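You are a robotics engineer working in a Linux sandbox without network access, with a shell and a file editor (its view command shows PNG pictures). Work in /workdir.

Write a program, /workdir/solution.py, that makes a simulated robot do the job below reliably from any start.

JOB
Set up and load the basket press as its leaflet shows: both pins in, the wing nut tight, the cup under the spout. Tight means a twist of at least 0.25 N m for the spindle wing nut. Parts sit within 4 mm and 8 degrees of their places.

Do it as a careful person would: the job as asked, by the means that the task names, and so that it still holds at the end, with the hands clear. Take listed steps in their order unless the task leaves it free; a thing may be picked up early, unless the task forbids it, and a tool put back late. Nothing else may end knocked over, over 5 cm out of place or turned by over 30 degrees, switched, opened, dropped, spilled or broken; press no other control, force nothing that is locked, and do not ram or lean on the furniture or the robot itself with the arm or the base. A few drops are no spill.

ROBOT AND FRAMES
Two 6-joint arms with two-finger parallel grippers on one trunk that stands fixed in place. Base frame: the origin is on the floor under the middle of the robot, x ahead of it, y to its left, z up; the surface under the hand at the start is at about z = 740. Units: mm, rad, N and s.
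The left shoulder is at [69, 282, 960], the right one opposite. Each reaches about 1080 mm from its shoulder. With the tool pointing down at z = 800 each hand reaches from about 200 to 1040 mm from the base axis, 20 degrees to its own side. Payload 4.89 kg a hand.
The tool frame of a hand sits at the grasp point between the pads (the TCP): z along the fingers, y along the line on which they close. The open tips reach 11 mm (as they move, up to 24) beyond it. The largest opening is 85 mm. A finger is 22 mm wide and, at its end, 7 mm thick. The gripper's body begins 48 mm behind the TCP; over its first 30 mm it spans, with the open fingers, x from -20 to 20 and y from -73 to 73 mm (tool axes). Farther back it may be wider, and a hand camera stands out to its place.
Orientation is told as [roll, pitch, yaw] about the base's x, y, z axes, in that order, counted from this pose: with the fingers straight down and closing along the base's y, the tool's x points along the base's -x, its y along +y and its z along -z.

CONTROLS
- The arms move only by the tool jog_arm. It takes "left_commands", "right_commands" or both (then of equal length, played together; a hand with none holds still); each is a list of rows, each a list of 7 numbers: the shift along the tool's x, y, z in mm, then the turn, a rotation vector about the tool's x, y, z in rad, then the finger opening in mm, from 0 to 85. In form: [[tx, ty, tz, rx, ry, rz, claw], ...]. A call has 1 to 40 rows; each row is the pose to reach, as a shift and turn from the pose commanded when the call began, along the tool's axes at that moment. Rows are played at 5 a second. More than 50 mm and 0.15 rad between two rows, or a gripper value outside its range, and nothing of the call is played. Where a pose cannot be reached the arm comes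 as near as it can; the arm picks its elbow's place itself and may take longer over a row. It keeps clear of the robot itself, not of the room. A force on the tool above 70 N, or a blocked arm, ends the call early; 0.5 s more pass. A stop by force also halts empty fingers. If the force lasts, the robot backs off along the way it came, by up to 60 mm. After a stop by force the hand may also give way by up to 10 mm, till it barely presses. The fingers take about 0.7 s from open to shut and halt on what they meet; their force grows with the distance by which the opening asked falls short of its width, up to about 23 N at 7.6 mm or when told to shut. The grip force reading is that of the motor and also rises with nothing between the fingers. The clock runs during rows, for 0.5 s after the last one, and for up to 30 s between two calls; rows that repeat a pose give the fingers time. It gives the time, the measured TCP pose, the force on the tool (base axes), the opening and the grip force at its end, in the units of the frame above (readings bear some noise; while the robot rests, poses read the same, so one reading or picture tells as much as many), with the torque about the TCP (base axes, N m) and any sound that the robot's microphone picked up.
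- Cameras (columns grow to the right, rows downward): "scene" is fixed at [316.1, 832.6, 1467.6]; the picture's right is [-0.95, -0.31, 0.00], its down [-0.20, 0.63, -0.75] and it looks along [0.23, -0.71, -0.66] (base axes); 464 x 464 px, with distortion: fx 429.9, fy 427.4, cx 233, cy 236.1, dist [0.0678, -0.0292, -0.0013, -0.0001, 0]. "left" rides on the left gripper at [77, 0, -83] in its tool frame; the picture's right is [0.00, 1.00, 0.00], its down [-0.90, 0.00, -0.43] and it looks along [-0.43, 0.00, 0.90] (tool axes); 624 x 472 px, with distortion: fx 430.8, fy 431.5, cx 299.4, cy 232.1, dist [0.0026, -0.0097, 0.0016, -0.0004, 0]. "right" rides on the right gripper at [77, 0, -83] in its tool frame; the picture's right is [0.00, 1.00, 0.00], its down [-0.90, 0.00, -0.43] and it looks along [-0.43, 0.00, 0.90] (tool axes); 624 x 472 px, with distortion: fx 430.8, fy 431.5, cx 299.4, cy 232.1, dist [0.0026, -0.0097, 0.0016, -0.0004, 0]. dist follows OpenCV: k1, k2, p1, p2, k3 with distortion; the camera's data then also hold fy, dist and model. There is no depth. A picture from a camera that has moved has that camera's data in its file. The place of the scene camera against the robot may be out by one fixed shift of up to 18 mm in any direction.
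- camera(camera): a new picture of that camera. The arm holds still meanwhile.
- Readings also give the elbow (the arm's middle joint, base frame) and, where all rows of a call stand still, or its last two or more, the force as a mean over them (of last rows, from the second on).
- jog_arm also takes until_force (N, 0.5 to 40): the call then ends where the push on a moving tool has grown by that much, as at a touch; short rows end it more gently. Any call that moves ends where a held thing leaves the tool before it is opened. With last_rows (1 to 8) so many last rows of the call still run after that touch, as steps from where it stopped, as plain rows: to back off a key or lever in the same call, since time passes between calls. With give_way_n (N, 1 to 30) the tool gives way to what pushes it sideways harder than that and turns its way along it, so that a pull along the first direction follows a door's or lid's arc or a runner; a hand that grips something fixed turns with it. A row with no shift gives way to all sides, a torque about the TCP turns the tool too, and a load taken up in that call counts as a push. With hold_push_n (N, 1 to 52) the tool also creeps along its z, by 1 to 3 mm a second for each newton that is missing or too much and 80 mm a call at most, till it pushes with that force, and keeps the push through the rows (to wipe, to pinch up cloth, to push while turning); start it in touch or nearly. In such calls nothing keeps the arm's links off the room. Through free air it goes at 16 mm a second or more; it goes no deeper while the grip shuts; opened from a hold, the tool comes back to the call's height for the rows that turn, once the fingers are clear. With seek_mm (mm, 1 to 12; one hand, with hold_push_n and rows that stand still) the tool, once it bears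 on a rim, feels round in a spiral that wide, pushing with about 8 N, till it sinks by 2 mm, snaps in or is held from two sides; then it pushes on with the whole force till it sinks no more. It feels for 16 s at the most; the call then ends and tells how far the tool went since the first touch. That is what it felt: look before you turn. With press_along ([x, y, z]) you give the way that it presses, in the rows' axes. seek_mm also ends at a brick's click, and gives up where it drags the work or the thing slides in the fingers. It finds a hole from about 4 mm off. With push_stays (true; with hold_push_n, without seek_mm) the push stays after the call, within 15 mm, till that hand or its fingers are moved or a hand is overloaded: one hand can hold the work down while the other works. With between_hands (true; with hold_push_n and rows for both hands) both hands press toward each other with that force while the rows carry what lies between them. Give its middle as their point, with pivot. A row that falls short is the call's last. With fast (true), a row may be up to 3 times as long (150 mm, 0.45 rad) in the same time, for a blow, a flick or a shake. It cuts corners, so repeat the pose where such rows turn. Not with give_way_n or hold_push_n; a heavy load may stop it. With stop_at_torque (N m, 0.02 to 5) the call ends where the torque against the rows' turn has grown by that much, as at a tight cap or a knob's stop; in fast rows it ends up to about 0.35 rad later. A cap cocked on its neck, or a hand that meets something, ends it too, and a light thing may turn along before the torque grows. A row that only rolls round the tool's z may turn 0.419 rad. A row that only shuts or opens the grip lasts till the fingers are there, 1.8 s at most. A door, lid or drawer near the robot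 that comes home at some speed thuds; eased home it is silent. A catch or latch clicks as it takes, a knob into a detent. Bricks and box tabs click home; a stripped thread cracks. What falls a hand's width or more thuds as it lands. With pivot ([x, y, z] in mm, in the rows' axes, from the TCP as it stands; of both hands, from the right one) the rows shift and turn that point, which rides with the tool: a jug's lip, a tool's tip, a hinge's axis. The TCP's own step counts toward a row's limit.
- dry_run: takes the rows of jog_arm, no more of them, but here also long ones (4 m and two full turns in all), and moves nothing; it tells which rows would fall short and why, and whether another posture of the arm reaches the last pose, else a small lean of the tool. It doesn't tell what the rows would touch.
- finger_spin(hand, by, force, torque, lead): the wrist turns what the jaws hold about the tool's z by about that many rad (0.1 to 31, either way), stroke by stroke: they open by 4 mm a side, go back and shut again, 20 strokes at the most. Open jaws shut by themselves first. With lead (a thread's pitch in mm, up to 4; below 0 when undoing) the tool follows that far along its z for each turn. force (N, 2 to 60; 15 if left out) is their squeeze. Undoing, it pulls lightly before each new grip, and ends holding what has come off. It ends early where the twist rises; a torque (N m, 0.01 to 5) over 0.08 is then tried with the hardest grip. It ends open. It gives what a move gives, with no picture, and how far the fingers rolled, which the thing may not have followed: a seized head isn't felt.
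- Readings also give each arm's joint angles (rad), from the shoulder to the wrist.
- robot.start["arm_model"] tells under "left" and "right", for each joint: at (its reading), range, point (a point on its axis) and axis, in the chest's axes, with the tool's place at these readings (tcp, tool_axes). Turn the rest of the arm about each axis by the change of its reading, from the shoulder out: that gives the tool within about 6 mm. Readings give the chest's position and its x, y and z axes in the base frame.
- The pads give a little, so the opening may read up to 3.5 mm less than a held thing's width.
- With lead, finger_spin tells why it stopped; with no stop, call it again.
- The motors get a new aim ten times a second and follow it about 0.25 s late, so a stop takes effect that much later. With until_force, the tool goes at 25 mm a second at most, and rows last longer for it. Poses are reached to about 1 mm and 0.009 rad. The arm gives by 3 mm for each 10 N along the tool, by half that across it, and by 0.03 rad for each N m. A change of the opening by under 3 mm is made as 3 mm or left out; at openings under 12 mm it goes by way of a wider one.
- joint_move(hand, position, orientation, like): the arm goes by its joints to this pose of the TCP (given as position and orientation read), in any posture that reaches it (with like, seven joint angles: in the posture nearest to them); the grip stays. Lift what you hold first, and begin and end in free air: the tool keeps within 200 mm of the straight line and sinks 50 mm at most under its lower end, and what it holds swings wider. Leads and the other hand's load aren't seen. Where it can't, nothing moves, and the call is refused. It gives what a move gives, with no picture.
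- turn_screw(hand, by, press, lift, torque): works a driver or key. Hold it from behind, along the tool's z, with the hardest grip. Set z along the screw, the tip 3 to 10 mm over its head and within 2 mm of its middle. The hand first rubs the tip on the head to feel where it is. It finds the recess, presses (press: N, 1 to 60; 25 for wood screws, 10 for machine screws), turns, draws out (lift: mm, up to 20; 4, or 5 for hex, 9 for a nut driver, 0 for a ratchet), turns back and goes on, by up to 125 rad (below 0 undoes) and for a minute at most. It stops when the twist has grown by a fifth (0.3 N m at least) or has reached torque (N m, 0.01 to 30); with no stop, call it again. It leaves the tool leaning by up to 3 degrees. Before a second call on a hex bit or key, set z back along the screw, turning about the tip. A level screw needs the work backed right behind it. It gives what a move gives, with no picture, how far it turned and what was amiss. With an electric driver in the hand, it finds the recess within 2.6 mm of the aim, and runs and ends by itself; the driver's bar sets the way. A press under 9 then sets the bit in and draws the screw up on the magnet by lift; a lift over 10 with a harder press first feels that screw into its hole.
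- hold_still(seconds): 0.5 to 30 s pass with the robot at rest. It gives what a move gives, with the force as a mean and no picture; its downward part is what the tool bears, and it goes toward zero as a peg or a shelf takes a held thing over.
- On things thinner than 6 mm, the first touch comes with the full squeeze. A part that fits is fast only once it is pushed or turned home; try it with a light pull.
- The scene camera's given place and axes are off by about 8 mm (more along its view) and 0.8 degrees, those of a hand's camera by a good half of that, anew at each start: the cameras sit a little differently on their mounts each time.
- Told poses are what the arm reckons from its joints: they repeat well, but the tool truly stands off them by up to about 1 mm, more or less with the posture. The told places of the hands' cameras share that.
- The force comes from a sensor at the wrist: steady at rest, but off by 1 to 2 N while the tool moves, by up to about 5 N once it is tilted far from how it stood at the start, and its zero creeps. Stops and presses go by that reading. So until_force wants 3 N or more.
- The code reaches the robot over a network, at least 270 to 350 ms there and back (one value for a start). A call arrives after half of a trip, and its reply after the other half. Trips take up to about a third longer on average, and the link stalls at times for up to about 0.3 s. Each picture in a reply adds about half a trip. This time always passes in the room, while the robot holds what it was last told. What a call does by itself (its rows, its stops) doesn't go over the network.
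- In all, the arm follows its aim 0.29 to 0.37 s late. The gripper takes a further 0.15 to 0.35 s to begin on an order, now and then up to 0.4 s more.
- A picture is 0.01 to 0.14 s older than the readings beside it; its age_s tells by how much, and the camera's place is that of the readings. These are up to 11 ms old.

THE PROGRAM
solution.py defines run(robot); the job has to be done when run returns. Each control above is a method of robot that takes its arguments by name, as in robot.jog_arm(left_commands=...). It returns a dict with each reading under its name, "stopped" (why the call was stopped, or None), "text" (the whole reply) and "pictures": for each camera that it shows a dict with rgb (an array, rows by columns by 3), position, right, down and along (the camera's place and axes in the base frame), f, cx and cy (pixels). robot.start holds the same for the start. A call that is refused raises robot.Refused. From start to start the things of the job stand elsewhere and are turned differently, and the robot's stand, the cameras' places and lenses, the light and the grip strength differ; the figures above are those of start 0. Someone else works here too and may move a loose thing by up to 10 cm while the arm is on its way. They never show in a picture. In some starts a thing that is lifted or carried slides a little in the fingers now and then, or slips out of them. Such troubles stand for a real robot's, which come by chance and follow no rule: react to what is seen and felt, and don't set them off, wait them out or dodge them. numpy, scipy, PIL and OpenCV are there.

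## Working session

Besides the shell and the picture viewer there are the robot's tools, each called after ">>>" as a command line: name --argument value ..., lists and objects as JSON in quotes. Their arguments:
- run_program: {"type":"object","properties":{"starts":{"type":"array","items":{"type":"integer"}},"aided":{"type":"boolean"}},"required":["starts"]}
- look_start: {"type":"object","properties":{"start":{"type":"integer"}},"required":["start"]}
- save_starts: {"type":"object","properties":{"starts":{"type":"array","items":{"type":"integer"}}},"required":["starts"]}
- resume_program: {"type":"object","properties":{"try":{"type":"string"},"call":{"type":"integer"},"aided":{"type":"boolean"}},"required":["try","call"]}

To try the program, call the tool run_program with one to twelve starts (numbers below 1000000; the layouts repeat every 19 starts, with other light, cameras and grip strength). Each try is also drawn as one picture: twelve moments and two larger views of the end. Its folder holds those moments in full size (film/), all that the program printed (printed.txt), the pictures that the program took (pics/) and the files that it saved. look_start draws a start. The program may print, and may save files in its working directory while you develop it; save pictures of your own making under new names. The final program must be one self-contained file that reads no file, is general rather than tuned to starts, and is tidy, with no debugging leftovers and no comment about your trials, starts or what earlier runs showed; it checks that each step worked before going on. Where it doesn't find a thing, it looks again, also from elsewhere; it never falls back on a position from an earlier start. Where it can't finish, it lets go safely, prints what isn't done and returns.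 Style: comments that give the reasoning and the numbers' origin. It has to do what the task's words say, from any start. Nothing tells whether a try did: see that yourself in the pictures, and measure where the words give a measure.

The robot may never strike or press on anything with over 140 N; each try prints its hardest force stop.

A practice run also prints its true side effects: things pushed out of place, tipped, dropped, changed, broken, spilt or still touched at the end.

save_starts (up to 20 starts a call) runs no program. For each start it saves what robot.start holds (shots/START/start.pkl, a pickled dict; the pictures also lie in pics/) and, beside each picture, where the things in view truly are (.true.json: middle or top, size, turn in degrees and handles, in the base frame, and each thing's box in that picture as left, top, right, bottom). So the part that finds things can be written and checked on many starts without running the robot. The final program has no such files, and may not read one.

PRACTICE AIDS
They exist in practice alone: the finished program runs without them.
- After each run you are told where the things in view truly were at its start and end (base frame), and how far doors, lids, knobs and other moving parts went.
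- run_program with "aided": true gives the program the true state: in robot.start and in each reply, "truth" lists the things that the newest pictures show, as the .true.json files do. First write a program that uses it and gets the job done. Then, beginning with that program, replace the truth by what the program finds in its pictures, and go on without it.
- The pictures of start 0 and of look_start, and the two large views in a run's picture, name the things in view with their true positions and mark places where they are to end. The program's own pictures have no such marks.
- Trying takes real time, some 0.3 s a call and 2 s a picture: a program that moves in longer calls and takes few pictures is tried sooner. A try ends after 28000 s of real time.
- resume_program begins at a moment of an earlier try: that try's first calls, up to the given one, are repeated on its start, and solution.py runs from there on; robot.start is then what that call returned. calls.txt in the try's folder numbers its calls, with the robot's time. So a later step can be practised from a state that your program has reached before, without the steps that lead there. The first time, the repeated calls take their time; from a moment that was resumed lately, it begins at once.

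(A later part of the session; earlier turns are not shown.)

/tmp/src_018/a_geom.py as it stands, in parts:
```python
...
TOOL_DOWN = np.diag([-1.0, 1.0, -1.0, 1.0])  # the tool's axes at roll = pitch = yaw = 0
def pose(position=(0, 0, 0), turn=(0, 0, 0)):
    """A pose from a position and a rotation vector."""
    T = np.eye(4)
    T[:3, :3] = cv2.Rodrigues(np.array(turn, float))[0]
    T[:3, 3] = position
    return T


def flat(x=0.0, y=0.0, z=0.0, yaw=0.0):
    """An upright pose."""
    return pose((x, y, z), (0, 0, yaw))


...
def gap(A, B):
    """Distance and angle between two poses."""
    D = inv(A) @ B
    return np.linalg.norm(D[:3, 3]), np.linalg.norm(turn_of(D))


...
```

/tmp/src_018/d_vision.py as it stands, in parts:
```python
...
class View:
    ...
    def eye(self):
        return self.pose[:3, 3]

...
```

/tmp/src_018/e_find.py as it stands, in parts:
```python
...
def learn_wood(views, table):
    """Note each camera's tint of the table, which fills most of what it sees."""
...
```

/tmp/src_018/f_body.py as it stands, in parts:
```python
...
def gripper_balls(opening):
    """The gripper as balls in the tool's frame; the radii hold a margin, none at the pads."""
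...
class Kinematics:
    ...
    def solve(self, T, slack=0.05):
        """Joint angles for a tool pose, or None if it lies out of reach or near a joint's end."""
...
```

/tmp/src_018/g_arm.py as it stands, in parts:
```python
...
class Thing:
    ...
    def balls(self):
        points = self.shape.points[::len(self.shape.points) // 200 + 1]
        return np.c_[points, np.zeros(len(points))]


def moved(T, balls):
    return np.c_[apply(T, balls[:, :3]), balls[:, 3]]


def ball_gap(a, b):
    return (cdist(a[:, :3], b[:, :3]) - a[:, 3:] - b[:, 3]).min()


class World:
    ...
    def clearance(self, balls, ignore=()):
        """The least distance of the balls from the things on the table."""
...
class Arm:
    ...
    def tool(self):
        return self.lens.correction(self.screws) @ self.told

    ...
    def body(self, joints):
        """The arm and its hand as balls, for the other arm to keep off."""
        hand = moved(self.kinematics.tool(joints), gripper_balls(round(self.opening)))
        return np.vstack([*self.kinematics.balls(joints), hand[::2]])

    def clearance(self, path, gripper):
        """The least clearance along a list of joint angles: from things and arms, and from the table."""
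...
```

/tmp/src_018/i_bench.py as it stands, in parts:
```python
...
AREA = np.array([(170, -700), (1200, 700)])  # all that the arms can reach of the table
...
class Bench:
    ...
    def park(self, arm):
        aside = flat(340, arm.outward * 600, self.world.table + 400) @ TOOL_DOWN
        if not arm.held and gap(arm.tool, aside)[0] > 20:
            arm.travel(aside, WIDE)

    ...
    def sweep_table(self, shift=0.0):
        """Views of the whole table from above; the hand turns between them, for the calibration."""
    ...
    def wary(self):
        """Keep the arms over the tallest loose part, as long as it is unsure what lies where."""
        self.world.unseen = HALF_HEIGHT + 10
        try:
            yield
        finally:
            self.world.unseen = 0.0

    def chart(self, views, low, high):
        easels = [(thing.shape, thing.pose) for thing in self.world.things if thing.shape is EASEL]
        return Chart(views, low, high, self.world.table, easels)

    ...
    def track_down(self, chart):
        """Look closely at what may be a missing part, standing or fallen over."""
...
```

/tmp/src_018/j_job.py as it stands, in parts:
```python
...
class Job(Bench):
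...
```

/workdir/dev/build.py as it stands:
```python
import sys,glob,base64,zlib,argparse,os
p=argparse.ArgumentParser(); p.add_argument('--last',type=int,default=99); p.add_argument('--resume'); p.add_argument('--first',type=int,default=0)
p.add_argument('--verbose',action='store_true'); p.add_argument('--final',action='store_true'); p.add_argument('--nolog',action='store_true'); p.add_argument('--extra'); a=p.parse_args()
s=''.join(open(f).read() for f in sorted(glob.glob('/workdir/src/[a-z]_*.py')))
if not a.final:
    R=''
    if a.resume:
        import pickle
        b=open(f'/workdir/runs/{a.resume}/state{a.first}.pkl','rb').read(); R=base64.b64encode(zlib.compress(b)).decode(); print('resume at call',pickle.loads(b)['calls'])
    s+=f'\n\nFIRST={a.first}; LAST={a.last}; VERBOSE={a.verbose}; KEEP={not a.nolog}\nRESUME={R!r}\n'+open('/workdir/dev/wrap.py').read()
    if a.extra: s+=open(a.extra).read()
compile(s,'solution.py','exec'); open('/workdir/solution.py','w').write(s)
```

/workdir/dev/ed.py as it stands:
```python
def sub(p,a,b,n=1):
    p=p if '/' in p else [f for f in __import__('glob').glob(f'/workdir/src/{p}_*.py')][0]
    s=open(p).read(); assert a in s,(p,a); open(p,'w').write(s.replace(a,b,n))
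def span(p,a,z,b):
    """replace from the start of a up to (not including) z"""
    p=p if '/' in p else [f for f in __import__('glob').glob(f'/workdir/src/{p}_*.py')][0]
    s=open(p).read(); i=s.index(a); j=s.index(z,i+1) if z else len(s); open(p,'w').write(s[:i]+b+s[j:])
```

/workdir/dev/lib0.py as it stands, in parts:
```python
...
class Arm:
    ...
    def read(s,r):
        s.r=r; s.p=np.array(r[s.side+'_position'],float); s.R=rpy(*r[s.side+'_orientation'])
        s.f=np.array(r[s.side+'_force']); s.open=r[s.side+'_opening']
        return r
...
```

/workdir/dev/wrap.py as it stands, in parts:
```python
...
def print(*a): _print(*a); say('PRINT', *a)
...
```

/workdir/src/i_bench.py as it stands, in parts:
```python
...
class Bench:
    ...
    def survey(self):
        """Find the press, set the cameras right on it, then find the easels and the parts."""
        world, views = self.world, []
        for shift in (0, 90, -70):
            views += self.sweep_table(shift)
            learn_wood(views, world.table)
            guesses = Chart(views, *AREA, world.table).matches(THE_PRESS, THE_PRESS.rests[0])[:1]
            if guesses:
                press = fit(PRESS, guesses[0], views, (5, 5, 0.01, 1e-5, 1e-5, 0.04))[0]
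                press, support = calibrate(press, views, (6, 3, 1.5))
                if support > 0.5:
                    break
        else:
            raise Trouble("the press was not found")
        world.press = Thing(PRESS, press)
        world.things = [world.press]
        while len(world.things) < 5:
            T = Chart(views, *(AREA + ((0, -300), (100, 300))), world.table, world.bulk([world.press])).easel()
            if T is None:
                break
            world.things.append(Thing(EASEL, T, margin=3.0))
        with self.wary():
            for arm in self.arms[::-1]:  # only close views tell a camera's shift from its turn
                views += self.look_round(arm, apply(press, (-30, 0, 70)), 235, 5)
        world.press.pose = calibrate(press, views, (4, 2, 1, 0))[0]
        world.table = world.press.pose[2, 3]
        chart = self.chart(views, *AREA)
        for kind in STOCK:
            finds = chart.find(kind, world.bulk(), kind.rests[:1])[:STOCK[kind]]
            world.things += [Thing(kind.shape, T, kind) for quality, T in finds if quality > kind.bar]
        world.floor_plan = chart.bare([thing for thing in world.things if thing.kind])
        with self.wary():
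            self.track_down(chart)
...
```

```bash
cd /workdir; cat src/d_vision.py src/e_find.py
```

```text
# --------------------------------------------------------------------------------------
# Seeing: a shape's pose is fitted to the edges in pictures.
# --------------------------------------------------------------------------------------
EDGE_FLOOR = 4.0  # grey levels per pixel: a weaker slope is grain or a soft shadow
HUE_WEIGHTS = (50, 0, 150)  # turn a tint into about as many grey levels


def tint(colour):
    """Brightness, redness and blueness as logarithms, so that light and cast only add to them."""
    red, green, blue = np.moveaxis(np.log(np.maximum(colour, 0) + 8.0), -1, 0)
    return np.stack([(red + green + blue) / 3, red - green, blue - green], -1)


class Lens:
    """What a hand's told poses are off by, and how its camera sees the table.

    offset: how the camera truly sits on its mount. zeros: what each joint's reading is off by.
    """

    def __init__(self):
        self.offset, self.zeros, self.wood = np.eye(4), np.zeros(6), np.zeros(3)

    def correction(self, screws):
        """From told to true poses, in a posture whose joints move the hand by these screws."""
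        twist = screws @ self.zeros
        return pose(twist[:3], twist[3:])


class View:
    """A picture, its camera, and the robot's own parts that stand in it."""

    def __init__(self, picture, lens, screws, blockers=()):
        self.lens, self.screws, self.blockers = lens, screws, list(blockers)
        self.image = cv2.GaussianBlur(np.asarray(picture["rgb"], np.float32), (0, 0), 0.7)
        self.size = np.array(self.image.shape[1::-1])
        self.focal = np.array([picture["f"], picture.get("fy", picture["f"])], float)
        self.centre = np.array([picture["cx"], picture["cy"]], float)
        self.bend = np.array(picture.get("dist", np.zeros(5)), float)
        u, _, vt = np.linalg.svd(np.array([picture[axis] for axis in ("right", "down", "along")], float).T)
        self.told = np.eye(4)
        self.told[:3, :3], self.told[:3, 3] = u @ vt, picture["position"]

    @property
    def pose(self):
        return self.lens.correction(self.screws) @ self.told @ self.lens.offset

    @property
    def eye(self):
        return self.pose[:3, 3]

    def coarser(self, times):
        """This view with pixels that are so many times as wide."""
        view = copy.copy(self)
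        view.image = cv2.resize(self.image, None, fx=1 / times, fy=1 / times, interpolation=cv2.INTER_AREA)
        view.size = np.array(view.image.shape[1::-1])
        view.focal, view.centre = self.focal / times, (self.centre + 0.5) / times - 0.5
        return view

    def project(self, points):
        local = apply(inv(self.pose), points)
        depth = np.maximum(local[..., 2], 1e-3)
        x, y = local[..., 0] / depth, local[..., 1] / depth
        r2 = np.minimum(x * x + y * y, 1.5)  # the lens model folds back far outside the picture
        k1, k2, p1, p2, k3 = self.bend
        radial = 1 + r2 * (k1 + r2 * (k2 + r2 * k3))
        inside = r2 < 1.5
        bent = np.stack([x * radial + inside * (2 * p1 * x * y + p2 * (r2 + 2 * x * x)),
                         y * radial + inside * (p1 * (r2 + 2 * y * y) + 2 * p2 * x * y)], -1)
        return bent * self.focal + self.centre

    def frames(self, pixels, border=3):
        return ((pixels > border) & (pixels < self.size - 1 - border)).all(-1)

    def shows(self, points, others=()):
        """Which points lie in the picture and behind none of the (shape, pose) pairs."""
        shown = self.frames(self.project(points))
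        for shape, T in self.blockers + list(others):
            if shown.any():
                back = inv(T)
                shown[shown] = ~shape.hides(apply(back, points[shown]), apply(back, self.eye))
        return shown

    def open_pixels(self, others=()):
        """A mask of the picture without its border, the fingers and the given (shape, pose) pairs."""
        mask = np.pad(np.ones(self.size[::-1] - 2, np.uint8), 1)
        for shape, T in self.blockers + list(others):
            for solid in shape.solids:
                corners = apply(T, solid.corners[::len(solid.corners) // 150 + 1])
                rods = np.linspace(corners[:, None], corners[None], 5).reshape(-1, 3)
                ahead = rods[apply(inv(self.pose), rods)[:, 2] > 10]
                if len(ahead):
                    pixels = np.clip(self.project(ahead), -2e4, 2e4).astype(np.int32)
                    cv2.fillConvexPoly(mask, cv2.convexHull(pixels), 0)
        return cv2.erode(mask, np.ones((7, 7), np.uint8))

    def tints(self, points):
        """The tints at rows of points, against the table's."""
        return tint(self.sample(self.project(points))) - self.lens.wood

    def sample(self, pixels):
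        return cv2.remap(self.image, pixels.astype(np.float32), None, cv2.INTER_CUBIC,
                         borderMode=cv2.BORDER_REPLICATE)


class Edges:
    """A shape's edge points in one view, with the picture's slope across each of them."""
    STEP = 0.5  # pixels

    def __init__(self, view, shape, T, reach, others=()):
        index = shape.seen_from(apply(inv(T), view.eye))
        index = index[::len(index) // 900 + 1]
        points = apply(T, shape.points[index])
        pixels = view.project(points)
        along = view.project(points + shape.along[index] @ T[:3, :3].T) - pixels
        camera = view.pose
        local = apply(inv(camera), points)
        scale = view.focal[0] / np.maximum(local[:, 2], 1)
        # An edge that points at the camera says nothing.
        keep = view.shows(points, others) & (np.linalg.norm(along, axis=1) > 0.2 * scale)
        self.points, self.count = points[keep], int(keep.sum())
        pixels, along, local = pixels[keep], unit(along[keep]), local[keep]
        across = along[:, ::-1] * (1, -1)
        # How many pixels the edge moves across itself for 1 mm along each base axis.
        lean = -(across * local[:, :2]).sum(1) / local[:, 2]
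        self.pull = np.c_[across, lean] @ camera[:3, :3].T * scale[keep, None]
        self.offsets = np.arange(-reach, reach + self.STEP / 2, self.STEP)
        self.slope = np.zeros((self.count, len(self.offsets)))
        if self.count:
            spots = np.arange(-reach - self.STEP, reach + 1.5 * self.STEP, self.STEP)
            line = pixels[:, None] + across[:, None] * spots[:, None]
            colours = sum(view.sample(line + k * along[:, None]) for k in (-1, 0, 1)) / 3
            if shape.by_hue:
                colours = tint(colours) * HUE_WEIGHTS
            self.slope = np.linalg.norm(colours[:, 2:] - colours[:, :-2], axis=2)
        self.peaks = np.zeros(self.slope.shape, bool)
        middle = self.slope[:, 1:-1]
        self.peaks[:, 1:-1] = (middle >= self.slope[:, :-2]) & (middle > self.slope[:, 2:]) & (middle > EDGE_FLOOR)
        self.strength = self.peaks * self.slope ** 2 / (self.slope ** 2 + (2.5 * EDGE_FLOOR) ** 2)

    def jacobian(self, frame):
        """Pixels across each edge per shift and turn of the shape along the axes of a frame."""
        return np.hstack([self.pull @ frame[:3, :3],
                          np.cross(self.points - frame[:3, 3], self.pull) @ frame[:3, :3]])

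    def nearest(self, width):
        """Offset (pixels) and strength of the likeliest edge at each point."""
        best = (self.strength * np.exp(-0.5 * (self.offsets / width) ** 2)).argmax(1)
        k, rows = np.clip(best, 1, len(self.offsets) - 2), np.arange(self.count)
        a, b, c = (self.slope[rows, k + i] for i in (-1, 0, 1))
        fine = np.clip(0.5 * (a - c) / np.minimum(a - 2 * b + c, -1e-6), -1, 1)
        return self.offsets[k] + fine * self.STEP, self.strength[rows, best]


def nudged(T, frame, twist):
    """The pose shifted and turned along the axes of a frame."""
    return frame @ pose(twist[:3], twist[3:]) @ inv(frame) @ T


def robust_solve(jacobian, offsets, weights, width, spread, drift=0.0):
    """Least squares that ignores offsets far over width; spread and drift are the prior."""
    step = np.zeros(jacobian.shape[1])
    for _ in range(6):
        # Neighbouring points share their errors, so each counts a quarter.
        w = 0.25 * weights / (1 + ((offsets - jacobian @ step) / width) ** 2) ** 2
        step = np.linalg.solve(jacobian.T @ (jacobian * w[:, None]) + np.diag(spread ** -2.0),
                               jacobian.T @ (w * offsets) - drift / spread ** 2)
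    return step


def coarse_search(edges, frame, spread):
    """The twist within about two spreads that lays most of the shape on edges."""
    jacobian = np.vstack([e.jacobian(frame) for e in edges])
    strength = np.vstack([e.strength for e in edges])
    thin = len(jacobian) // 400 + 1
    jacobian, strength = jacobian[::thin], strength[::thin]
    rng, rows = np.random.default_rng(0), np.arange(len(jacobian))
    tries = np.zeros((1, 6))
    for scatter, blur in ((1.0, 2.5), (0.4, 2.0), (0.2, 1.3), (0.08, 0.9)):
        soft = ndimage.gaussian_filter1d(strength, blur / Edges.STEP, axis=1, mode="constant")
        soft = np.minimum(soft * 2.5 * blur / Edges.STEP, 1)
        soft[:, [0, -1]] = 0
        tries = np.vstack([tries, tries[rng.integers(len(tries), size=2000)]
                           + rng.normal(size=(2000, 6)) * spread * scatter])
        cells = np.rint((tries @ jacobian.T - edges[0].offsets[0]) / Edges.STEP).astype(int)
        scores = soft[rows, np.clip(cells, 0, soft.shape[1] - 1)].mean(1)
        tries = tries[np.argsort(0.002 * ((tries / spread) ** 2).sum(1) - scores)[:25]]
    return tries[0]


def fit(shape, guess, views, spread, others=(), axes=None):
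    """The shape's pose near a guess, and the share of its edges that the pictures bear out.

    spread: how far off the guess may be (3 x mm, 3 x rad) along the axes of the pose
    `axes`, or else along the base's axes through the shape's middle.
    """
    spread = np.array(spread, float)
    frame = pose(apply(guess, shape.middle)) if axes is None else axes
    if shape.by_hue:  # hue is grainy and cloth is lumpy: a pixel need not be finer than 0.9 mm
        views = [view.coarser(max(1.0, 0.9 * view.focal[0] / np.linalg.norm(view.eye - frame[:3, 3]))) for view in views]
    edges = [Edges(view, shape, guess, 1, others) for view in views]
    views = [view for view, e in zip(views, edges) if e.count >= 12]
    if not views:
        return guess, 0.0
    swing = np.concatenate([np.linalg.norm(e.jacobian(frame) * spread, axis=1) for e in edges if e.count])
    reach = float(np.clip(np.ceil(2.5 * np.percentile(swing, 80)), 4, 45))
    twist = coarse_search([Edges(view, shape, guess, reach, others) for view in views], frame, spread)
    for reach in (4, 3, 2.5, 2.5):
        edges = [Edges(view, shape, nudged(guess, frame, twist), reach, others) for view in views]
        offsets, weights = np.hstack([e.nearest(reach / 2) for e in edges])
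        twist = twist + robust_solve(np.vstack([e.jacobian(frame) for e in edges]), offsets, weights,
                                     reach / 2.5, spread, twist)
    support = (weights * np.exp(-0.5 * offsets ** 2)).sum() / max(len(offsets), 12)
    return nudged(guess, frame, twist), float(support)


def calibrate(press, views, doubts):
    """Fit the press's pose and each hand's errors together; returns the pose and its support.

    Each view is first matched on its own, as far as doubt mm away. That finds the right edges
    even while the camera is still far off.
    """
    lenses = list(dict.fromkeys(view.lens for view in views))
    # The press stands level on the table. A camera is off by some 5 mm and half a degree, and
    # a joint by the 1.5 mrad that make a millimetre at the tool.
    spread = np.array([50, 50, 0.3, 1e-5, 1e-5, 1] + ([5, 5, 8] + [0.01] * 3 + [0.0015] * 6) * len(lenses))
    for doubt in doubts:
        frame, blocks, found = pose(apply(press, PRESS.middle)), [], []
        for view in views:
            seen = fit(PRESS, press, [view], [doubt] * 3 + [doubt / 600] * 3)[0] if doubt else press
            edges, slip = Edges(view, PRESS, seen, 2.5), inv(frame) @ seen @ inv(press) @ frame
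            block = np.zeros((edges.count, len(spread)))
            block[:, :6] = edges.jacobian(frame)
            column = 6 + 12 * lenses.index(view.lens)
            block[:, column:column + 12] = -np.c_[edges.jacobian(view.pose), edges.jacobian(np.eye(4)) @ view.screws]
            offsets, weights = edges.nearest(1.25)
            blocks.append(block)
            found.append((offsets + block[:, :6] @ twist_of(slip), weights * np.exp(-0.5 * offsets ** 2)))
        offsets, weights = np.hstack(found)
        drift = np.concatenate([(0, 0, press[2, 3] - TABLE, 0, 0, 0)]
                               + [np.r_[twist_of(lens.offset), lens.zeros] for lens in lenses])
        step = robust_solve(np.vstack(blocks), offsets, weights, 1.5 + 1.5 * doubt, spread, drift)
        press = nudged(press, frame, step[:6])
        for lens, change in zip(lenses, step[6:].reshape(-1, 12)):
            lens.offset, lens.zeros = lens.offset @ pose(change[:3], change[3:6]), lens.zeros + change[6:]
    return press, float(weights.sum() / max(len(weights), 12))


# --------------------------------------------------------------------------------------
# Finding: the pictures are laid out as maps of level planes, and each kind's outline is
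# slid and turned over the maps of the heights at which its edges lie.
# --------------------------------------------------------------------------------------
class Rest:
    """A shape as it lies on the table with one of its directions down, and its edges from above."""

    def __init__(self, shape, down, period, cell):
        self.period = period if abs(down[2]) == 1 else 2 * np.pi
        self.pose = shape.grounded(pose(turn=unit(np.cross(UP, down) + 1e-9 * X) * np.arccos(-down[2])))
        seen = shape.seen_from(apply(inv(self.pose), 3000 * UP))
        points, along = apply(self.pose, shape.points[seen]), shape.along[seen] @ self.pose[:3, :3].T
        points[:, 2] = np.round(points[:, 2] / (3 * cell)) * 3 * cell
        share = (points[:, 2] == points[:, 2:]).mean(1)
        keep = (np.abs(along[:, 2]) < 0.5) & (share > 0.1)  # level edges, at the main heights
        self.points, self.headings = points[keep], np.arctan2(along[keep, 1], along[keep, 0])


class Kind:
    """A sort of thing: its shape, its colours, and how often it repeats in a turn (0: it is round).

    patches: points on it, with the tint that they show against the table's and its scatter.
    falls: the other directions of its frame that may point down after a fall.
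    bar: the least quality of a find. True ones have 0.4 to 0.75, look-alikes up to 0.4.
    """

    def __init__(self, name, shape, patches, repeats=1, down=-UP, falls=(), cell=2.0, bar=0.39):
        self.name, self.shape, self.patches = name, shape, patches
        self.repeats, self.cell, self.bar = repeats, cell, bar
        self.rests = [Rest(shape, unit(way), repeats and 2 * np.pi / repeats, cell) for way in (down, *falls)]
        self.rest = self.rests[0].pose

    def upright(self, T):
        return tilt_of(T @ inv(self.rest)) < 0.25

    def likeness(self, poses, views, masks):
        """From 0 to 1 for each pose: how well the colours there suit this kind."""
        poses, patches, result = np.array(poses), self.patches, 1.0
        if not self.upright(poses[0]):  # only points within the body still show its colour
            patches = [(patches[0][0] - 5 * UP, *patches[0][1:])]
        for spots, middle, scatter in patches:
            points = np.einsum("nij,kj->nki", poses[:, :3, :3], spots) + poses[:, None, :3, 3]
            total, count = 0.03, 0.1  # what no view shows is in doubt
            for view, mask in zip(views, masks):
                seen = cv2.remap(mask, view.project(points).astype(np.float32), None, cv2.INTER_NEAREST)
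                misfit = (((view.tints(points) - middle) / scatter) ** 2).sum(2)
                total, count = total + (seen / (1 + misfit / 12) ** 2).mean(1), count + seen.mean(1)
            result = result * total / count
        return result ** (1 / len(patches))


def ring(radius, z, sweep=np.pi, y=0.0, count=10):
    return np.c_[arc(radius, -sweep, sweep, (0, y), count), np.full(count, z)]


def half_kind(name, lug_top, lug_tint):
    lugs = np.vstack([ring(5.8, lug_top, y=y) for y in (-POST_Y, POST_Y)])
    # With its hollow side down, a half leans on its lugs.
    return Kind(name, basket_half(lug_top), [(lugs, lug_tint, (0.2, 0.06, 0.06))],
                falls=(UP, X, (-1, 0, -0.2)), cell=3.0, bar=0.3)


# The tints are medians over hand pictures in many lights. Glossy things scatter widely.
GREY, GREY_SCATTER = (-0.18, 0.13), (0.05, 0.05)
BLACK_HALF = half_kind("black-hooped half", BLACK_LUG_TOP, (-0.35, -0.11, 0.11))
SILVER_HALF = half_kind("silver-hooped half", SILVER_LUG_TOP, (0.55, -0.2, 0.17))
HALVES = (BLACK_HALF, SILVER_HALF)
MASH_BAG = Kind(
    "mash bag", BAG,
    [(ring(radius, BAG_HEIGHT, 1.1), (-0.3, 0.2, 0.27), (0.2, 0.07, 0.04)) for radius in (20, 36)],
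    falls=(X, -X), cell=3.0, bar=0.15)
HALF_MOON = Kind(
    "half-moon board", BOARD, [(ring(30, BOARD_HEIGHT, 1.3), (0.45, -0.12, 0), (0.17, 0.06, 0.08))],
    falls=(X, -X), cell=3.0)
PRESS_BLOCK = Kind(
    "press block", BLOCK,
    [(np.linspace((-28, 0, 26), (28, 0, 26), 9), (-0.1, -0.05, 0.07), (0.4, 0.09, 0.06))]
    + [(np.linspace((-30, y, 0), (30, y, 0), 9), (-0.2, 0, 0), (0.4, 0.06, 0.06)) for y in (-30, 30)],
    repeats=2, falls=(Y, X))
THRUST_PLATE = Kind(
    "thrust plate", PLATE, [(ring(27, 8), (0.1, 0.38, 0.11), (0.35, 0.22, 0.05))], repeats=0, falls=(UP,))
WING_NUT = Kind(
    "wing nut", NUT, [(ring(11, 22), (-0.3, *GREY), (0.35, *GREY_SCATTER))],
    repeats=2, falls=(UP, Y, (0.33, 1, 0), (-0.33, 1, 0)))  # on its side it rocks from wing to wing
MUST_CUP = Kind(
    "cup", CUP, [(ring(12, 32), (0.2, *GREY), (0.3, *GREY_SCATTER))], repeats=0, falls=(UP, (1, 0, -0.068)))
BASKET_PIN = Kind(
    "pin", PIN,
    [(np.linspace((-2, -4, 9), (-2, 4, 9), 7), (0.2, 0, -0.45), (0.3, 0.1, 0.17)),
     (np.linspace((0, 0, -24), (0, 0, -6), 7), (0.45, *GREY), (0.3, *GREY_SCATTER))],
    down=X, falls=(UP,))
PIN_HOLDER = Kind("pin block", PIN_BLOCK, [(ring(12, 22), (0.42, -0.1, -0.03), (0.17, 0.06, 0.08))], repeats=2)
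THE_PRESS = Kind("press", PRESS, [(ring(40, FLOOR), (0.1, 0.4, 0.11), (0.4, 0.3, 0.08))], cell=5.0)
EASEL_REST = pose((-96.5, 0, 0), (np.pi / 2, 0, 0))


def best_turns(maps, points, values, cell, period):
    """Slide and turn points over the maps of their heights; per cell, the best sum and its yaw.

    values(yaw) gives the vector that each point is multiplied with.
    """
    radius = np.linalg.norm(points[:, :2], axis=1).max()
    half, turns = int(radius / cell) + 2, int(period * radius / (2 * cell)) + 1
    maps = {z: cv2.copyMakeBorder(field, *[half] * 4, cv2.BORDER_CONSTANT) for z, field in maps.items()}
    best, best_yaw = -np.inf, 0.0
    for yaw in np.arange(turns) * period / turns:
        cells, weights, score = np.rint(turned(points[:, :2], yaw) / cell).astype(int) + half, values(yaw), 0
        for z, field in maps.items():
            pattern, here = np.zeros((2 * half + 1, 2 * half + 1, *field.shape[2:]), np.float32), points[:, 2] == z
            np.add.at(pattern, tuple(cells[here].T), weights[here])
            score = score + cv2.matchTemplate(field, pattern, cv2.TM_CCORR) / len(points)
        best, best_yaw = np.maximum(best, score), np.where(score > best, yaw, best_yaw)
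    return best, best_yaw


class Chart:
    """Bird's-eye maps of the part of the table between two corners, made from several views."""

    def __init__(self, views, low, high, table, others=()):
        self.views, self.low, self.high, self.table, self.others = views, low, high, table, others
        self.masks = [view.open_pixels(others) for view in views]
        self.layers = {}

    def grid(self, cell, height=0.0):
        x, y = np.meshgrid(*(np.arange(self.low[k], self.high[k], cell) for k in (0, 1)), indexing="ij")
        return np.dstack([x, y, np.full(x.shape, self.table + height)])

    def laid_out(self, images, cell, height):
        """Each view's image on the plane at that height, and where on it the view has sight."""
        points = self.grid(cell, height)
        for view, image, mask in zip(self.views, images, self.masks):
            pixels = view.project(points).astype(np.float32)
            blur = 0.35 * cell * view.focal[0] / max(view.eye[2] - points[0, 0, 2], 100)
            yield (cv2.remap(cv2.GaussianBlur(image, (0, 0), blur), pixels, None, cv2.INTER_LINEAR),
                   cv2.erode(cv2.remap(mask, pixels, None, cv2.INTER_NEAREST), None))

    def edges(self, cell, height):
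        """Per cell the edge there, as a vector at twice its angle and at most 1 long."""
        if (cell, height) not in self.layers:
            total, count = 0, 0
            for colour, seen in self.laid_out([view.image for view in self.views], cell, height):
                x, y = (cv2.Sobel(colour, -1, *order, scale=1 / 8) for order in ((0, 1), (1, 0)))
                edge = np.dstack([(y * y - x * x).sum(2), -2 * (x * y).sum(2)])
                edge /= np.linalg.norm(edge, axis=2, keepdims=True) + (2.5 * EDGE_FLOOR) ** 2
                total, count = total + edge * seen[..., None], count + seen[..., None]
            self.layers[cell, height] = (total / np.maximum(count, 1)).astype(np.float32)
        return self.layers[cell, height]

    def matches(self, kind, rest):
        """Poses of a kind on the table that suit the edges and the colours, the likeliest first."""
        def doubled(yaw):
            return np.c_[np.cos(2 * (rest.headings + yaw)), np.sin(2 * (rest.headings + yaw))]

        maps = {z: self.edges(kind.cell, z) for z in set(rest.points[:, 2])}
        best, yaws = best_turns(maps, rest.points, doubled, kind.cell, rest.period)
        peaks = np.nonzero((best == ndimage.maximum_filter(best, 3)) & (best > 0.08))
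        poses = [flat(*place, yaw) @ rest.pose for place, yaw in zip(self.grid(kind.cell)[peaks], yaws[peaks])]
        if not poses:
            return []
        scores = best[peaks] * kind.likeness(poses, self.views, self.masks)
        return [poses[k] for k in np.argsort(-scores)[:300] if scores[k] > 0.15 * scores.max()]

    def find(self, kind, others, rests, tries=10):
        """(quality, pose) of what looks like a kind and overlaps none of the others, the best first."""
        found, spread = [], (1.5 * kind.cell, 1.5 * kind.cell, 0.01, 1e-5, 1e-5, 0.12)
        for rest in rests:
            tried = []
            for guess in self.matches(kind, rest):
                repeated = any(d < 10 and a < 0.3 for d, a in (gap(guess, T) for T in tried))
                if len(tried) < tries and not repeated and not overlaps(kind.shape, guess, others):
                    tried.append(guess)
                    T, support = fit(kind.shape, guess, self.views, spread, others)
                    found.append((support * kind.likeness([T], self.views, self.masks)[0] ** 0.5, T))
        kept = []
        for quality, T in sorted(found, key=lambda pair: -pair[0]):
            if not overlaps(kind.shape, T, others + [(kind.shape, U) for _, U in kept]):
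                kept.append((quality, T))
        return kept

    def easel(self):
        """The pose of the easel whose outline covers most white paper and least table, or None."""
        views, votes = [view.coarser(4) for view in self.views], []
        for view, mask in zip(views, self.masks):
            bright, red, blue = np.moveaxis(tint(view.image) - view.lens.wood, -1, 0)
            # Paper is 0.22 to 0.38 bluer than the wood, worn wood up to 0.15. Dark print says
            # nothing, nor does the olive shade behind the panel.
            paper, wood = np.abs(blue - red - 0.31) < 0.13, (blue - red < 0.15) & (red > -0.08)
            votes.append((paper - 2.0 * wood) * (bright > -0.4) * cv2.resize(mask, view.size, interpolation=cv2.INTER_NEAREST))
        corners = apply(EASEL_REST, [(x, z, y) for x, z in ((0, 0), (193, 0), (151, 265)) for y in (-210, 210)])

        def covered(poses, penalty=2.0):
            points, total = np.array([apply(T, corners) for T in poses]), 0
            for view, vote in zip(views, votes):
                weights = np.maximum(vote, -penalty).ravel()
                total += np.array([cv2.fillConvexPoly(np.zeros_like(vote), cv2.convexHull(pixels), 1).ravel() @ weights
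                                   for pixels in np.clip(view.project(points), -2e4, 2e4).astype(np.int32)])
            return total

        rng = np.random.default_rng(0)
        tries = rng.uniform((*self.low, self.table, 0), (*self.high, self.table, 2 * np.pi), (2000, 4))
        for scatter in (90, 70, 50, 35, 20, 12, 6):  # mm; while it is wide, a near miss costs little
            kept = tries[np.argsort(-covered([flat(*row) for row in tries], 35 / scatter))[:30]]
            tries = kept[rng.integers(30, size=600)] + rng.normal(size=(600, 4)) * scatter * (1, 1, 0, 1 / 200)
            tries[:200, 3] += rng.integers(4, size=200) * np.pi / 2
            tries[-30:] = kept
        scores = covered([flat(*row) for row in tries])
        if scores.max() < 700:  # pixels; the end of an easel at the border of one view has more
            return None
        # The outline hardly tells front from back; the edges do.
        return max((fit(EASEL, flat(*tries[scores.argmax()]) @ flat(yaw=turn) @ EASEL_REST, self.views,
                        (10, 10, 0.01, 1e-5, 1e-5, 0.05), self.others) for turn in (0, np.pi)),
                   key=lambda pair: pair[1] * covered([pair[0] @ inv(EASEL_REST)])[0])[0]

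    def bare(self, parts, cell=4.0):
        """Places on the table, and the bare room round each once the given parts are gone."""
        places, odd, plain = self.grid(cell), 0, 0
        for view, (colour, seen) in zip(self.views, self.laid_out([view.image for view in self.views], cell, 0)):
            tints = tint(colour) - view.lens.wood
            slope = np.hypot(*np.gradient(tints[..., 0]))
            strange = (np.abs(tints[..., 1:]).max(2) > 0.09) | (slope > 0.1)
            odd, plain = odd + seen * strange, plain + seen * ~strange
        free = plain > odd
        for part in parts:  # with its shadow and what it hides
            free |= np.linalg.norm((places - part.middle)[..., :2], axis=2) < part.shape.radius + 12
        return places, ndimage.distance_transform_edt(np.pad(free, 1))[1:-1, 1:-1] * cell


def overlaps(shape, T, others):
    """Whether a good part of the shape would lie in one of the (shape, pose) pairs, or the reverse."""
    def sunk(distances):
        return (distances < -1.5).mean() > 0.1 or (distances < 2).mean() > 0.5

    return any(sunk(a.distance(apply(D, b.points[::5])))
               for other, U in others
               if np.linalg.norm(apply(T, shape.middle) - apply(U, other.middle)) < shape.radius + other.radius
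               for a, b, D in ((shape, other, inv(T) @ U), (other, shape, inv(U) @ T)))


def learn_wood(views, table):
    """Note each camera's tint of the table, which fills most of what it sees."""
    spots = np.array([(x, y, table) for x in range(400, 900, 10) for y in range(-450, 450, 10)])
    for lens in {view.lens for view in views}:
        seen = [view.sample(view.project(spots)[None])[0][view.shows(spots)] for view in views if view.lens is lens]
        lens.wood = tint(np.median(np.vstack(seen), 0))
```

```bash
cd /workdir; sed -n 78,175p src/j_job.py; ls shots | tr '\n' ' '; ls runs | tail -40 | tr '\n' ' '
```

```text
class Job(Bench):
    def __init__(self, robot):
        super().__init__(robot)
        self.places = leaflet()

    # ---- taking and laying down
    def choose(self, place):
        """The move that brings a thing to a place or nearer to it: (method, thing, details)."""
        loose = [thing for thing in self.world.things if thing.kind is place.kind and thing.place in (None, place)]
        if not loose:
            self.search(place.kind)
            return self.choose(place)
        plans = [Plans(self.arms, thing, place, self.free_spots(thing, thing.kind.rest))
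                 for thing in [thing for thing in loose if thing.place] or loose]
        least, move = np.inf, None
        for way, method, bound in ((Plans.direct, self.bring, 5), (Plans.way_round, self.move_over, np.inf),
                                   (Plans.hand_over, self.pass_over, np.inf), (Plans.drag, self.drag, np.inf)):
            for plan in plans:
                cost, details = way(plan)
                if cost < least:
                    least, move = cost, (method, plan.thing, details)
            if least < bound:
                return move
        raise Surprise(plans[0].thing.middle, f"no grasp was found for the {place.kind.name}")

    def approach(self, arm, thing, tool):
        """Hover behind a tool pose, and see where the thing truly lies."""
        hover, views = tool @ flat(z=-HOVER), []
        if thing.kind is BASKET_PIN or slant_of(hover @ arm.mount) > 0.7 or not thing.kind.upright(thing.pose):
            views = self.look_round(arm, thing.middle, 190, 1, (-0.15, 0.2), hover)
        self.park(arm.other)
        arm.travel(hover, WIDE)
        views.append(arm.look())
        if thing.place:
            self.measure(thing.place, views)
        else:
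            self.see_again(thing, views)

    def close_on(self, arm, thing, grasp):
        """From behind a grasp, go in and close the fingers."""
        tool = thing.pose @ grasp.tool
        arm.line(tool @ flat(z=-50), step=12, opening=grasp.opening)
        if arm.line(tool, step=5, until_force=6) and gap(arm.tool, tool)[0] > 2.5:
            arm.line(tool @ flat(z=-HOVER))
            raise Surprise(thing.middle, f"the fingers met something on the way to the {thing.kind.name}")
        arm.grip(0)
        if not grasp.width - 5 < arm.opening < grasp.width + 4:
            arm.grip(grasp.opening)
            arm.line(tool @ flat(z=-HOVER))
            raise Surprise(thing.middle, f"the {thing.kind.name} is not between the pads")
        arm.held, arm.hold, arm.grasp = thing, inv(arm.tool) @ thing.pose, grasp

    def take(self, arm, thing, grasp):
        """Look at a thing once more, grasp it and lift it."""
        self.world.failed.append(grasp)
        self.approach(arm, thing, thing.pose @ grasp.tool)
        if taking_cost(arm, thing, grasp) == np.inf:
            raise Trouble(f"the {thing.kind.name} needs another grasp")
        self.close_on(arm, thing, grasp)
        self.world.failed.pop()
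        height = 90
        if thing.place:
            height = max(height, self.world.table + thing.place.above - thing.pose[2, 3])
            arm.line(shifted(arm.aim, self.world.press.pose[:3, :3] @ thing.place.entry + UP), step=3)
            thing.place.thing = thing.place = None
        arm.rise(3, 8, 16, *np.linspace(28, height, int(height / 17)))
        self.see_hold(arm)

    def see_hold(self, arm):
        """Take a picture and fit the held thing in it; returns the view.

        Its distance from the camera hardly shows and is kept as it was. If it is seen to have
        slid or swung between the pads, it has gone the way that its weight pulls it.
        """
        thing, view = arm.held, arm.look()
        pads = arm.tool @ flat(z=tip_reach(arm.opening) - 8)
        sight = unit(pads[:3, 3] - view.eye)

        def fitted(way, spread):
            x, _, z = way @ pads[:3, :3]
            return fit(thing.shape, thing.pose, [view], spread, axes=pads @ pose(turn=(0, np.arctan2(x, z), 0)))

        still = fitted(sight, (0.8, 0.8, 0.05, 0.015, 0.03, 0.02))
        slid = fitted(-UP, (0.6, 0.8, 6, 0.03, 0.25, 0.05))
        shown = abs((apply(slid[0], thing.shape.middle) - thing.middle) @ np.cross(sight, pads[:3, 1]))
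        changed = shown > 1.8 and slid[1] > still[1] - 0.03 or gap(slid[0], still[0])[1] > 0.05 and slid[1] > still[1] + 0.08
        T, support = slid if changed or still[1] < SEEN else still
        if support < SEEN:
            raise Trouble(f"the {thing.kind.name} does not lie in the fingers as it should")
        arm.hold, thing.pose = inv(arm.tool) @ T, T
        return view

    def best_target(self, arm, targets, place=None):
        """The target to which the held thing is best brought, as it lies in the fingers now."""
        grasp = copy.copy(arm.grasp)
        grasp.tool = inv(arm.hold)
        target = cheapest((0.002 * rank, T, functools.partial(giving_cost, arm, arm.held, grasp, T, place))
0 1 10 11 12 13 14 15 16 17 18 2 3 4 5 6 7 8 9 014_start3 015_start19 015_start20 015_start21 015_start22 015_start23 015_start24 015_start25 015_start26 015_start27 015_start28 015_start29 015_start30 016_start38 016_start41 016_start42 016_start45 016_start46 016_start47 016_start48 016_start49 016_start51 016_start53 016_start54 017_start57 017_start60 017_start61 017_start64 018_start65 018_start67 018_start69 018_start70 018_start71 018_start74 018_start75 018_start76 018_start77 018_start78 018_start81 018_start82 
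```

```bash
cd /workdir; cat > dev/fake.py <<'EOF'
# a kinematic stand-in for the robot, to catch plain mistakes before a run
import pickle,sys,glob,numpy as np
from scipy.spatial.transform import Rotation as Rot
exec(''.join(open(f).read() for f in sorted(glob.glob('/workdir/src/[a-z]_*.py'))))
class Fake:
    Refused=RuntimeError
    def __init__(s,n):
        s.start=pickle.load(open(f'/workdir/shots/{n}/start.pkl','rb')); s.r=dict(s.start); s.r['stopped']=None
        w=World(740); s.a={k:Arm(s,k,w) for k in('left','right')}; s.rows=0; s.T={k:a.told for k,a in s.a.items()}
    def jog_arm(s,**k):
        for side in s.a:
            if side+'_commands' in k:
                a=s.a[side]; prev=np.eye(4); rows=k[side+'_commands']; assert len(rows)<=40
                for r in rows:
                    D=pose(r[:3],r[3:6]); d,an=gap(prev,D); assert d<=50 and an<=0.15,(d,an); prev=D; s.rows+=1
                T=s.T[side]=s.T[side]@D; q=a.kinematics.solve(T,0)
                s.r[side+'_position']=T[:3,3]; s.r[side+'_orientation']=Rot.from_matrix((T@TOOL_DOWN)[:3,:3]).as_euler('xyz'); s.r[side+'_joint angles']=np.insert(q,2,0); s.r[side+'_opening']=r[6]
                print(side,len(rows),T[:3,3].round(),q.round(2))
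        return s.r
    def camera(s,camera): return s.start
if __name__=='__main__':
    job=Job(Fake(int(sys.argv[1])))
    job.park(job.arms[1])
    print(len(job.sweep_table()))
EOF
python dev/fake.py 0 2>&1 | tail -30
```

```text
Traceback (most recent call last):
  File "/workdir/dev/fake.py", line 23, in <module>
    job.park(job.arms[1])
    ~~~~~~~~^^^^^^^^^^^^^
  File "<string>", line 1599, in park
  File "<string>", line 1194, in travel
  File "<string>", line 1160, in route
Trouble: a pose is not clear
```

```bash
cd /workdir; cat > /tmp/d1.py <<'EOF'
import sys; sys.argv=['x','0']
exec(open('/workdir/dev/fake.py').read().split("if __name__")[0])
job=Job(Fake(0)); arm=job.arms[1]
aside = flat(340, arm.outward * 600, 740 + 400) @ TOOL_DOWN
q=arm.kinematics.solve(aside); print(q)
g=gripper_balls(85)
print(arm.clearance([q],g), arm.clearance([arm.joints],g))
w,t,l=arm.kinematics.balls(q); hand=moved(arm.kinematics.tool(q),g)
print(ball_gap(hand[hand[:,3]>8],np.vstack([t,l])), ball_gap(np.vstack([hand,w,t,l]),arm.other.body(arm.other.joints)))
b=np.vstack([hand,w,t,l]); o=b[b[:,0]>150]; print(o[np.argsort(o[:,2]-o[:,3])[:4]])
EOF
python /tmp/d1.py; diff <(sed -n '/def headroom/,/def clearance/p' /tmp/src_017/g_arm.py) <(sed -n '/def headroom/,/def clearance/p' src/g_arm.py); grep -n "unseen\|ceiling" /tmp/src_017/*.py
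```

```text
[-0.98534198 -0.45121749  1.92136308  1.47014559  1.57079633 -0.98534198]
[  40.  -141.9] [40. 40.]
62.8373463249269 331.90967650087134
[[ 175.00256343 -343.85421058  960.1          72.        ]
 [ 175.00256343 -343.85421058  960.1          60.        ]
 [ 168.17487141 -333.55590964  985.59968942   60.        ]
 [ 161.34717939 -323.2576087  1011.09937884   60.        ]]
0a1,6
>     def headroom(self, balls):
>         """The least height of the balls over the table, and over what may lie on it unseen."""
>         over = balls[:, 0] > 150  # the table begins in front of the robot's stand
>         return min((balls[over, 2] - balls[over, 3]).min(initial=np.inf) - self.table - self.unseen, FAR)
> 
>     def clearance(self, balls, ignore=()):
/tmp/src_017/g_arm.py:59:        self.unseen = 290.0  # till the table is surveyed, anything may stand a leaflet high on it
/tmp/src_017/g_arm.py:69:            least = (points[over, 2] - radii[over]).min(initial=np.inf) - self.table - self.unseen
/tmp/src_017/i_bench.py:89:        world.unseen = HALF_HEIGHT + 10  # no loose part is taller
/tmp/src_017/i_bench.py:96:        world.unseen = 0.0
/tmp/src_017/i_bench.py:115:        world.unseen = HALF_HEIGHT + 10
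/tmp/src_017/i_bench.py:117:        world.unseen = 0.0
/tmp/src_017/i_bench.py:132:            world.unseen = HALF_HEIGHT + 10
/tmp/src_017/i_bench.py:134:            world.unseen = 0.0
```

```bash
cd /workdir; sed -n 56,80p /tmp/src_017/g_arm.py; grep -n "def park" -A8 /tmp/src_017/i_bench.py; sed -n '/def balls/,$p' /tmp/src_017/f_body.py
```

```text
class World:
    def __init__(self, table):
        self.table = table
        self.unseen = 290.0  # till the table is surveyed, anything may stand a leaflet high on it
        self.things, self.press = [], None
        self.failed = []  # the grasps that did not work

    def clearance(self, balls, ignore=(), table=True):
        """The least distance of the balls from the table and from the things on it."""
        points, radii = balls[:, :3], balls[:, 3]
        least = FAR
        if table:
            over = points[:, 0] > 200  # the table begins in front of the robot's stand
            least = (points[over, 2] - radii[over]).min(initial=np.inf) - self.table - self.unseen
        for thing in self.things:
            if thing not in ignore:
                near = np.linalg.norm(points - thing.middle, axis=1) - radii < thing.shape.radius + FAR
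                if near.any():
                    distance = thing.shape.distance(apply(inv(thing.pose), points[near]))
                    least = min(least, (distance - radii[near]).min() - thing.margin)
        return min(least, FAR)

    def bulk(self, ignore=()):
        return [(thing.shape, thing.pose) for thing in self.things if thing not in ignore]

19:    def park(self, arm):
20-        aside = flat(340, arm.outward * 600, self.world.table + 400) @ TOOL_DOWN
21-        if gap(arm.tool, aside)[0] > 20:
22-            arm.travel(aside, WIDE)
23-
24-    def visit(self, arm, T):
25-        """The view from a tool pose, in a list that is empty if the arm cannot get there."""
26-        try:
27-            self.park(arm.other)
    def balls(self, joints):
        """The arm as balls, each some 8 mm thicker than its link; the first rows are the wrist's."""
        elbow, first, second, third, inward, T = self.chain(joints)
        link, upper = unit(third - second), elbow + (self.shoulder_in - self.elbow_in) * inward
        wrist = np.vstack([beads(second - 20 * link, third, 50), beads(third - 20 * T[:3, 2], third + 40 * T[:3, 2], 48),
                           beads(first, second, 50)])
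        links = np.vstack([beads(elbow, first, 50), beads(first - 20 * inward, first, 52), beads(elbow, upper + 15 * inward, 68),
                           beads(upper, self.base + self.shoulder_in * inward, 66),
                           beads(self.base + self.shoulder_in * inward, self.base, 72),
                           beads(self.base, self.base - 160 * UP, 80)])
        return wrist, links
```

```bash
cd /workdir; cat > /tmp/e.py <<'EOF'
exec(open('/workdir/dev/ed.py').read())
sub('g','over = balls[:, 0] > 150  # the table begins in front of the robot\'s stand','over = balls[:, 0] > 200  # the shoulders stay behind this, and no part lies there')
sub('i','''            views += self.sweep_table(shift)
            learn_wood(views, world.table)
''','''            views += self.sweep_table(shift)
            if not views:
                continue
            learn_wood(views, world.table)
''')
sub('i','''            with self.wary():
                self.track_down(self.chart(self.sweep_table(shift), *AREA))
''','''            with self.wary():
                if views := self.sweep_table(shift):
                    self.track_down(self.chart(views, *AREA))
''')
EOF
python /tmp/e.py; for n in 0 2 5; do python dev/fake.py $n 2>&1 | tail -1; done; python dev/build.py
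```

```text
12
12
12
```

>>> run_program --starts '[76]' --aided true

```text
start 76: the program ran to its end; ended at 1080 s after 432 calls; force stops 0; side effects: none; picture: runs/019_start76/film.png
truly, at the start (base frame, mm): black-hooped basket half middle [758.0, 398.0, 776.0], turned -54.0 degrees; silver-hooped basket half middle [613.0, 275.0, 776.0], turned 85.0 degrees; basket pin middle [798.0, -199.0, 747.0], turned -80.0 degrees; mash bag middle [494.0, 273.0, 766.0], turned -139.0 degrees; half-moon board middle [517.0, -110.0, 747.0], turned -90.0 degrees; press block middle [364.0, 52.0, 753.0], turned 55.0 degrees; basket pin middle [496.0, -271.0, 747.0], turned 52.0 degrees; mash bag middle [405.0, 446.0, 766.0], turned 180.0 degrees; half-moon board middle [409.0, -186.0, 747.0], turned -22.0 degrees; press block middle [436.0, -92.0, 753.0], turned 141.0 degrees; thrust plate middle [603.0, -199.0, 751.0], turned -15.0 degrees; must cup middle [576.0, 452.0, 761.0], turned 137.0 degrees; spindle wing nut middle [638.0, -101.0, 752.0], turned -62.0 degrees; pin block middle [715.0, -255.0, 751.0], turned -90.0 degrees; press leaflet middle [878.0, 63.0, 873.0], turned -89.0 degrees; star nut middle [639.0, 525.0, 750.0], turned -90.0 degrees
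truly, at the end (base frame, mm): black-hooped basket half middle [661.0, 60.0, 842.0], turned -90.0 degrees; silver-hooped basket half middle [609.0, 60.0, 842.0], turned 90.0 degrees; basket pin middle [635.0, -17.0, 860.0], turned -139.0 degrees; mash bag middle [609.0, 60.0, 832.0], turned 95.0 degrees; half-moon board middle [660.0, 62.0, 865.0], turned -88.0 degrees; press block middle [635.0, 40.0, 885.0], turned -90.0 degrees; basket pin middle [635.0, 137.0, 860.0], turned -71.0 degrees; half-moon board middle [608.0, 61.0, 865.0], turned 91.0 degrees; press block middle [635.0, 79.0, 885.0], turned 90.0 degrees; thrust plate middle [636.0, 60.0, 909.0], turned -16.0 degrees; must cup middle [519.0, 61.0, 769.0], turned -148.0 degrees; spindle wing nut middle [635.0, 60.0, 932.0], turned 147.0 degrees; siphon leaflet middle [571.0, -560.0, 873.0], turned 90.0 degrees; filter plate middle [475.0, 650.0, 746.0], turned -90.0 degrees; thrust collar middle [495.0, 525.0, 744.0], turned -90.0 degrees
second pin: the pin is not where it had been
second block: the press block is not between the pads
The press is set up and loaded.
```

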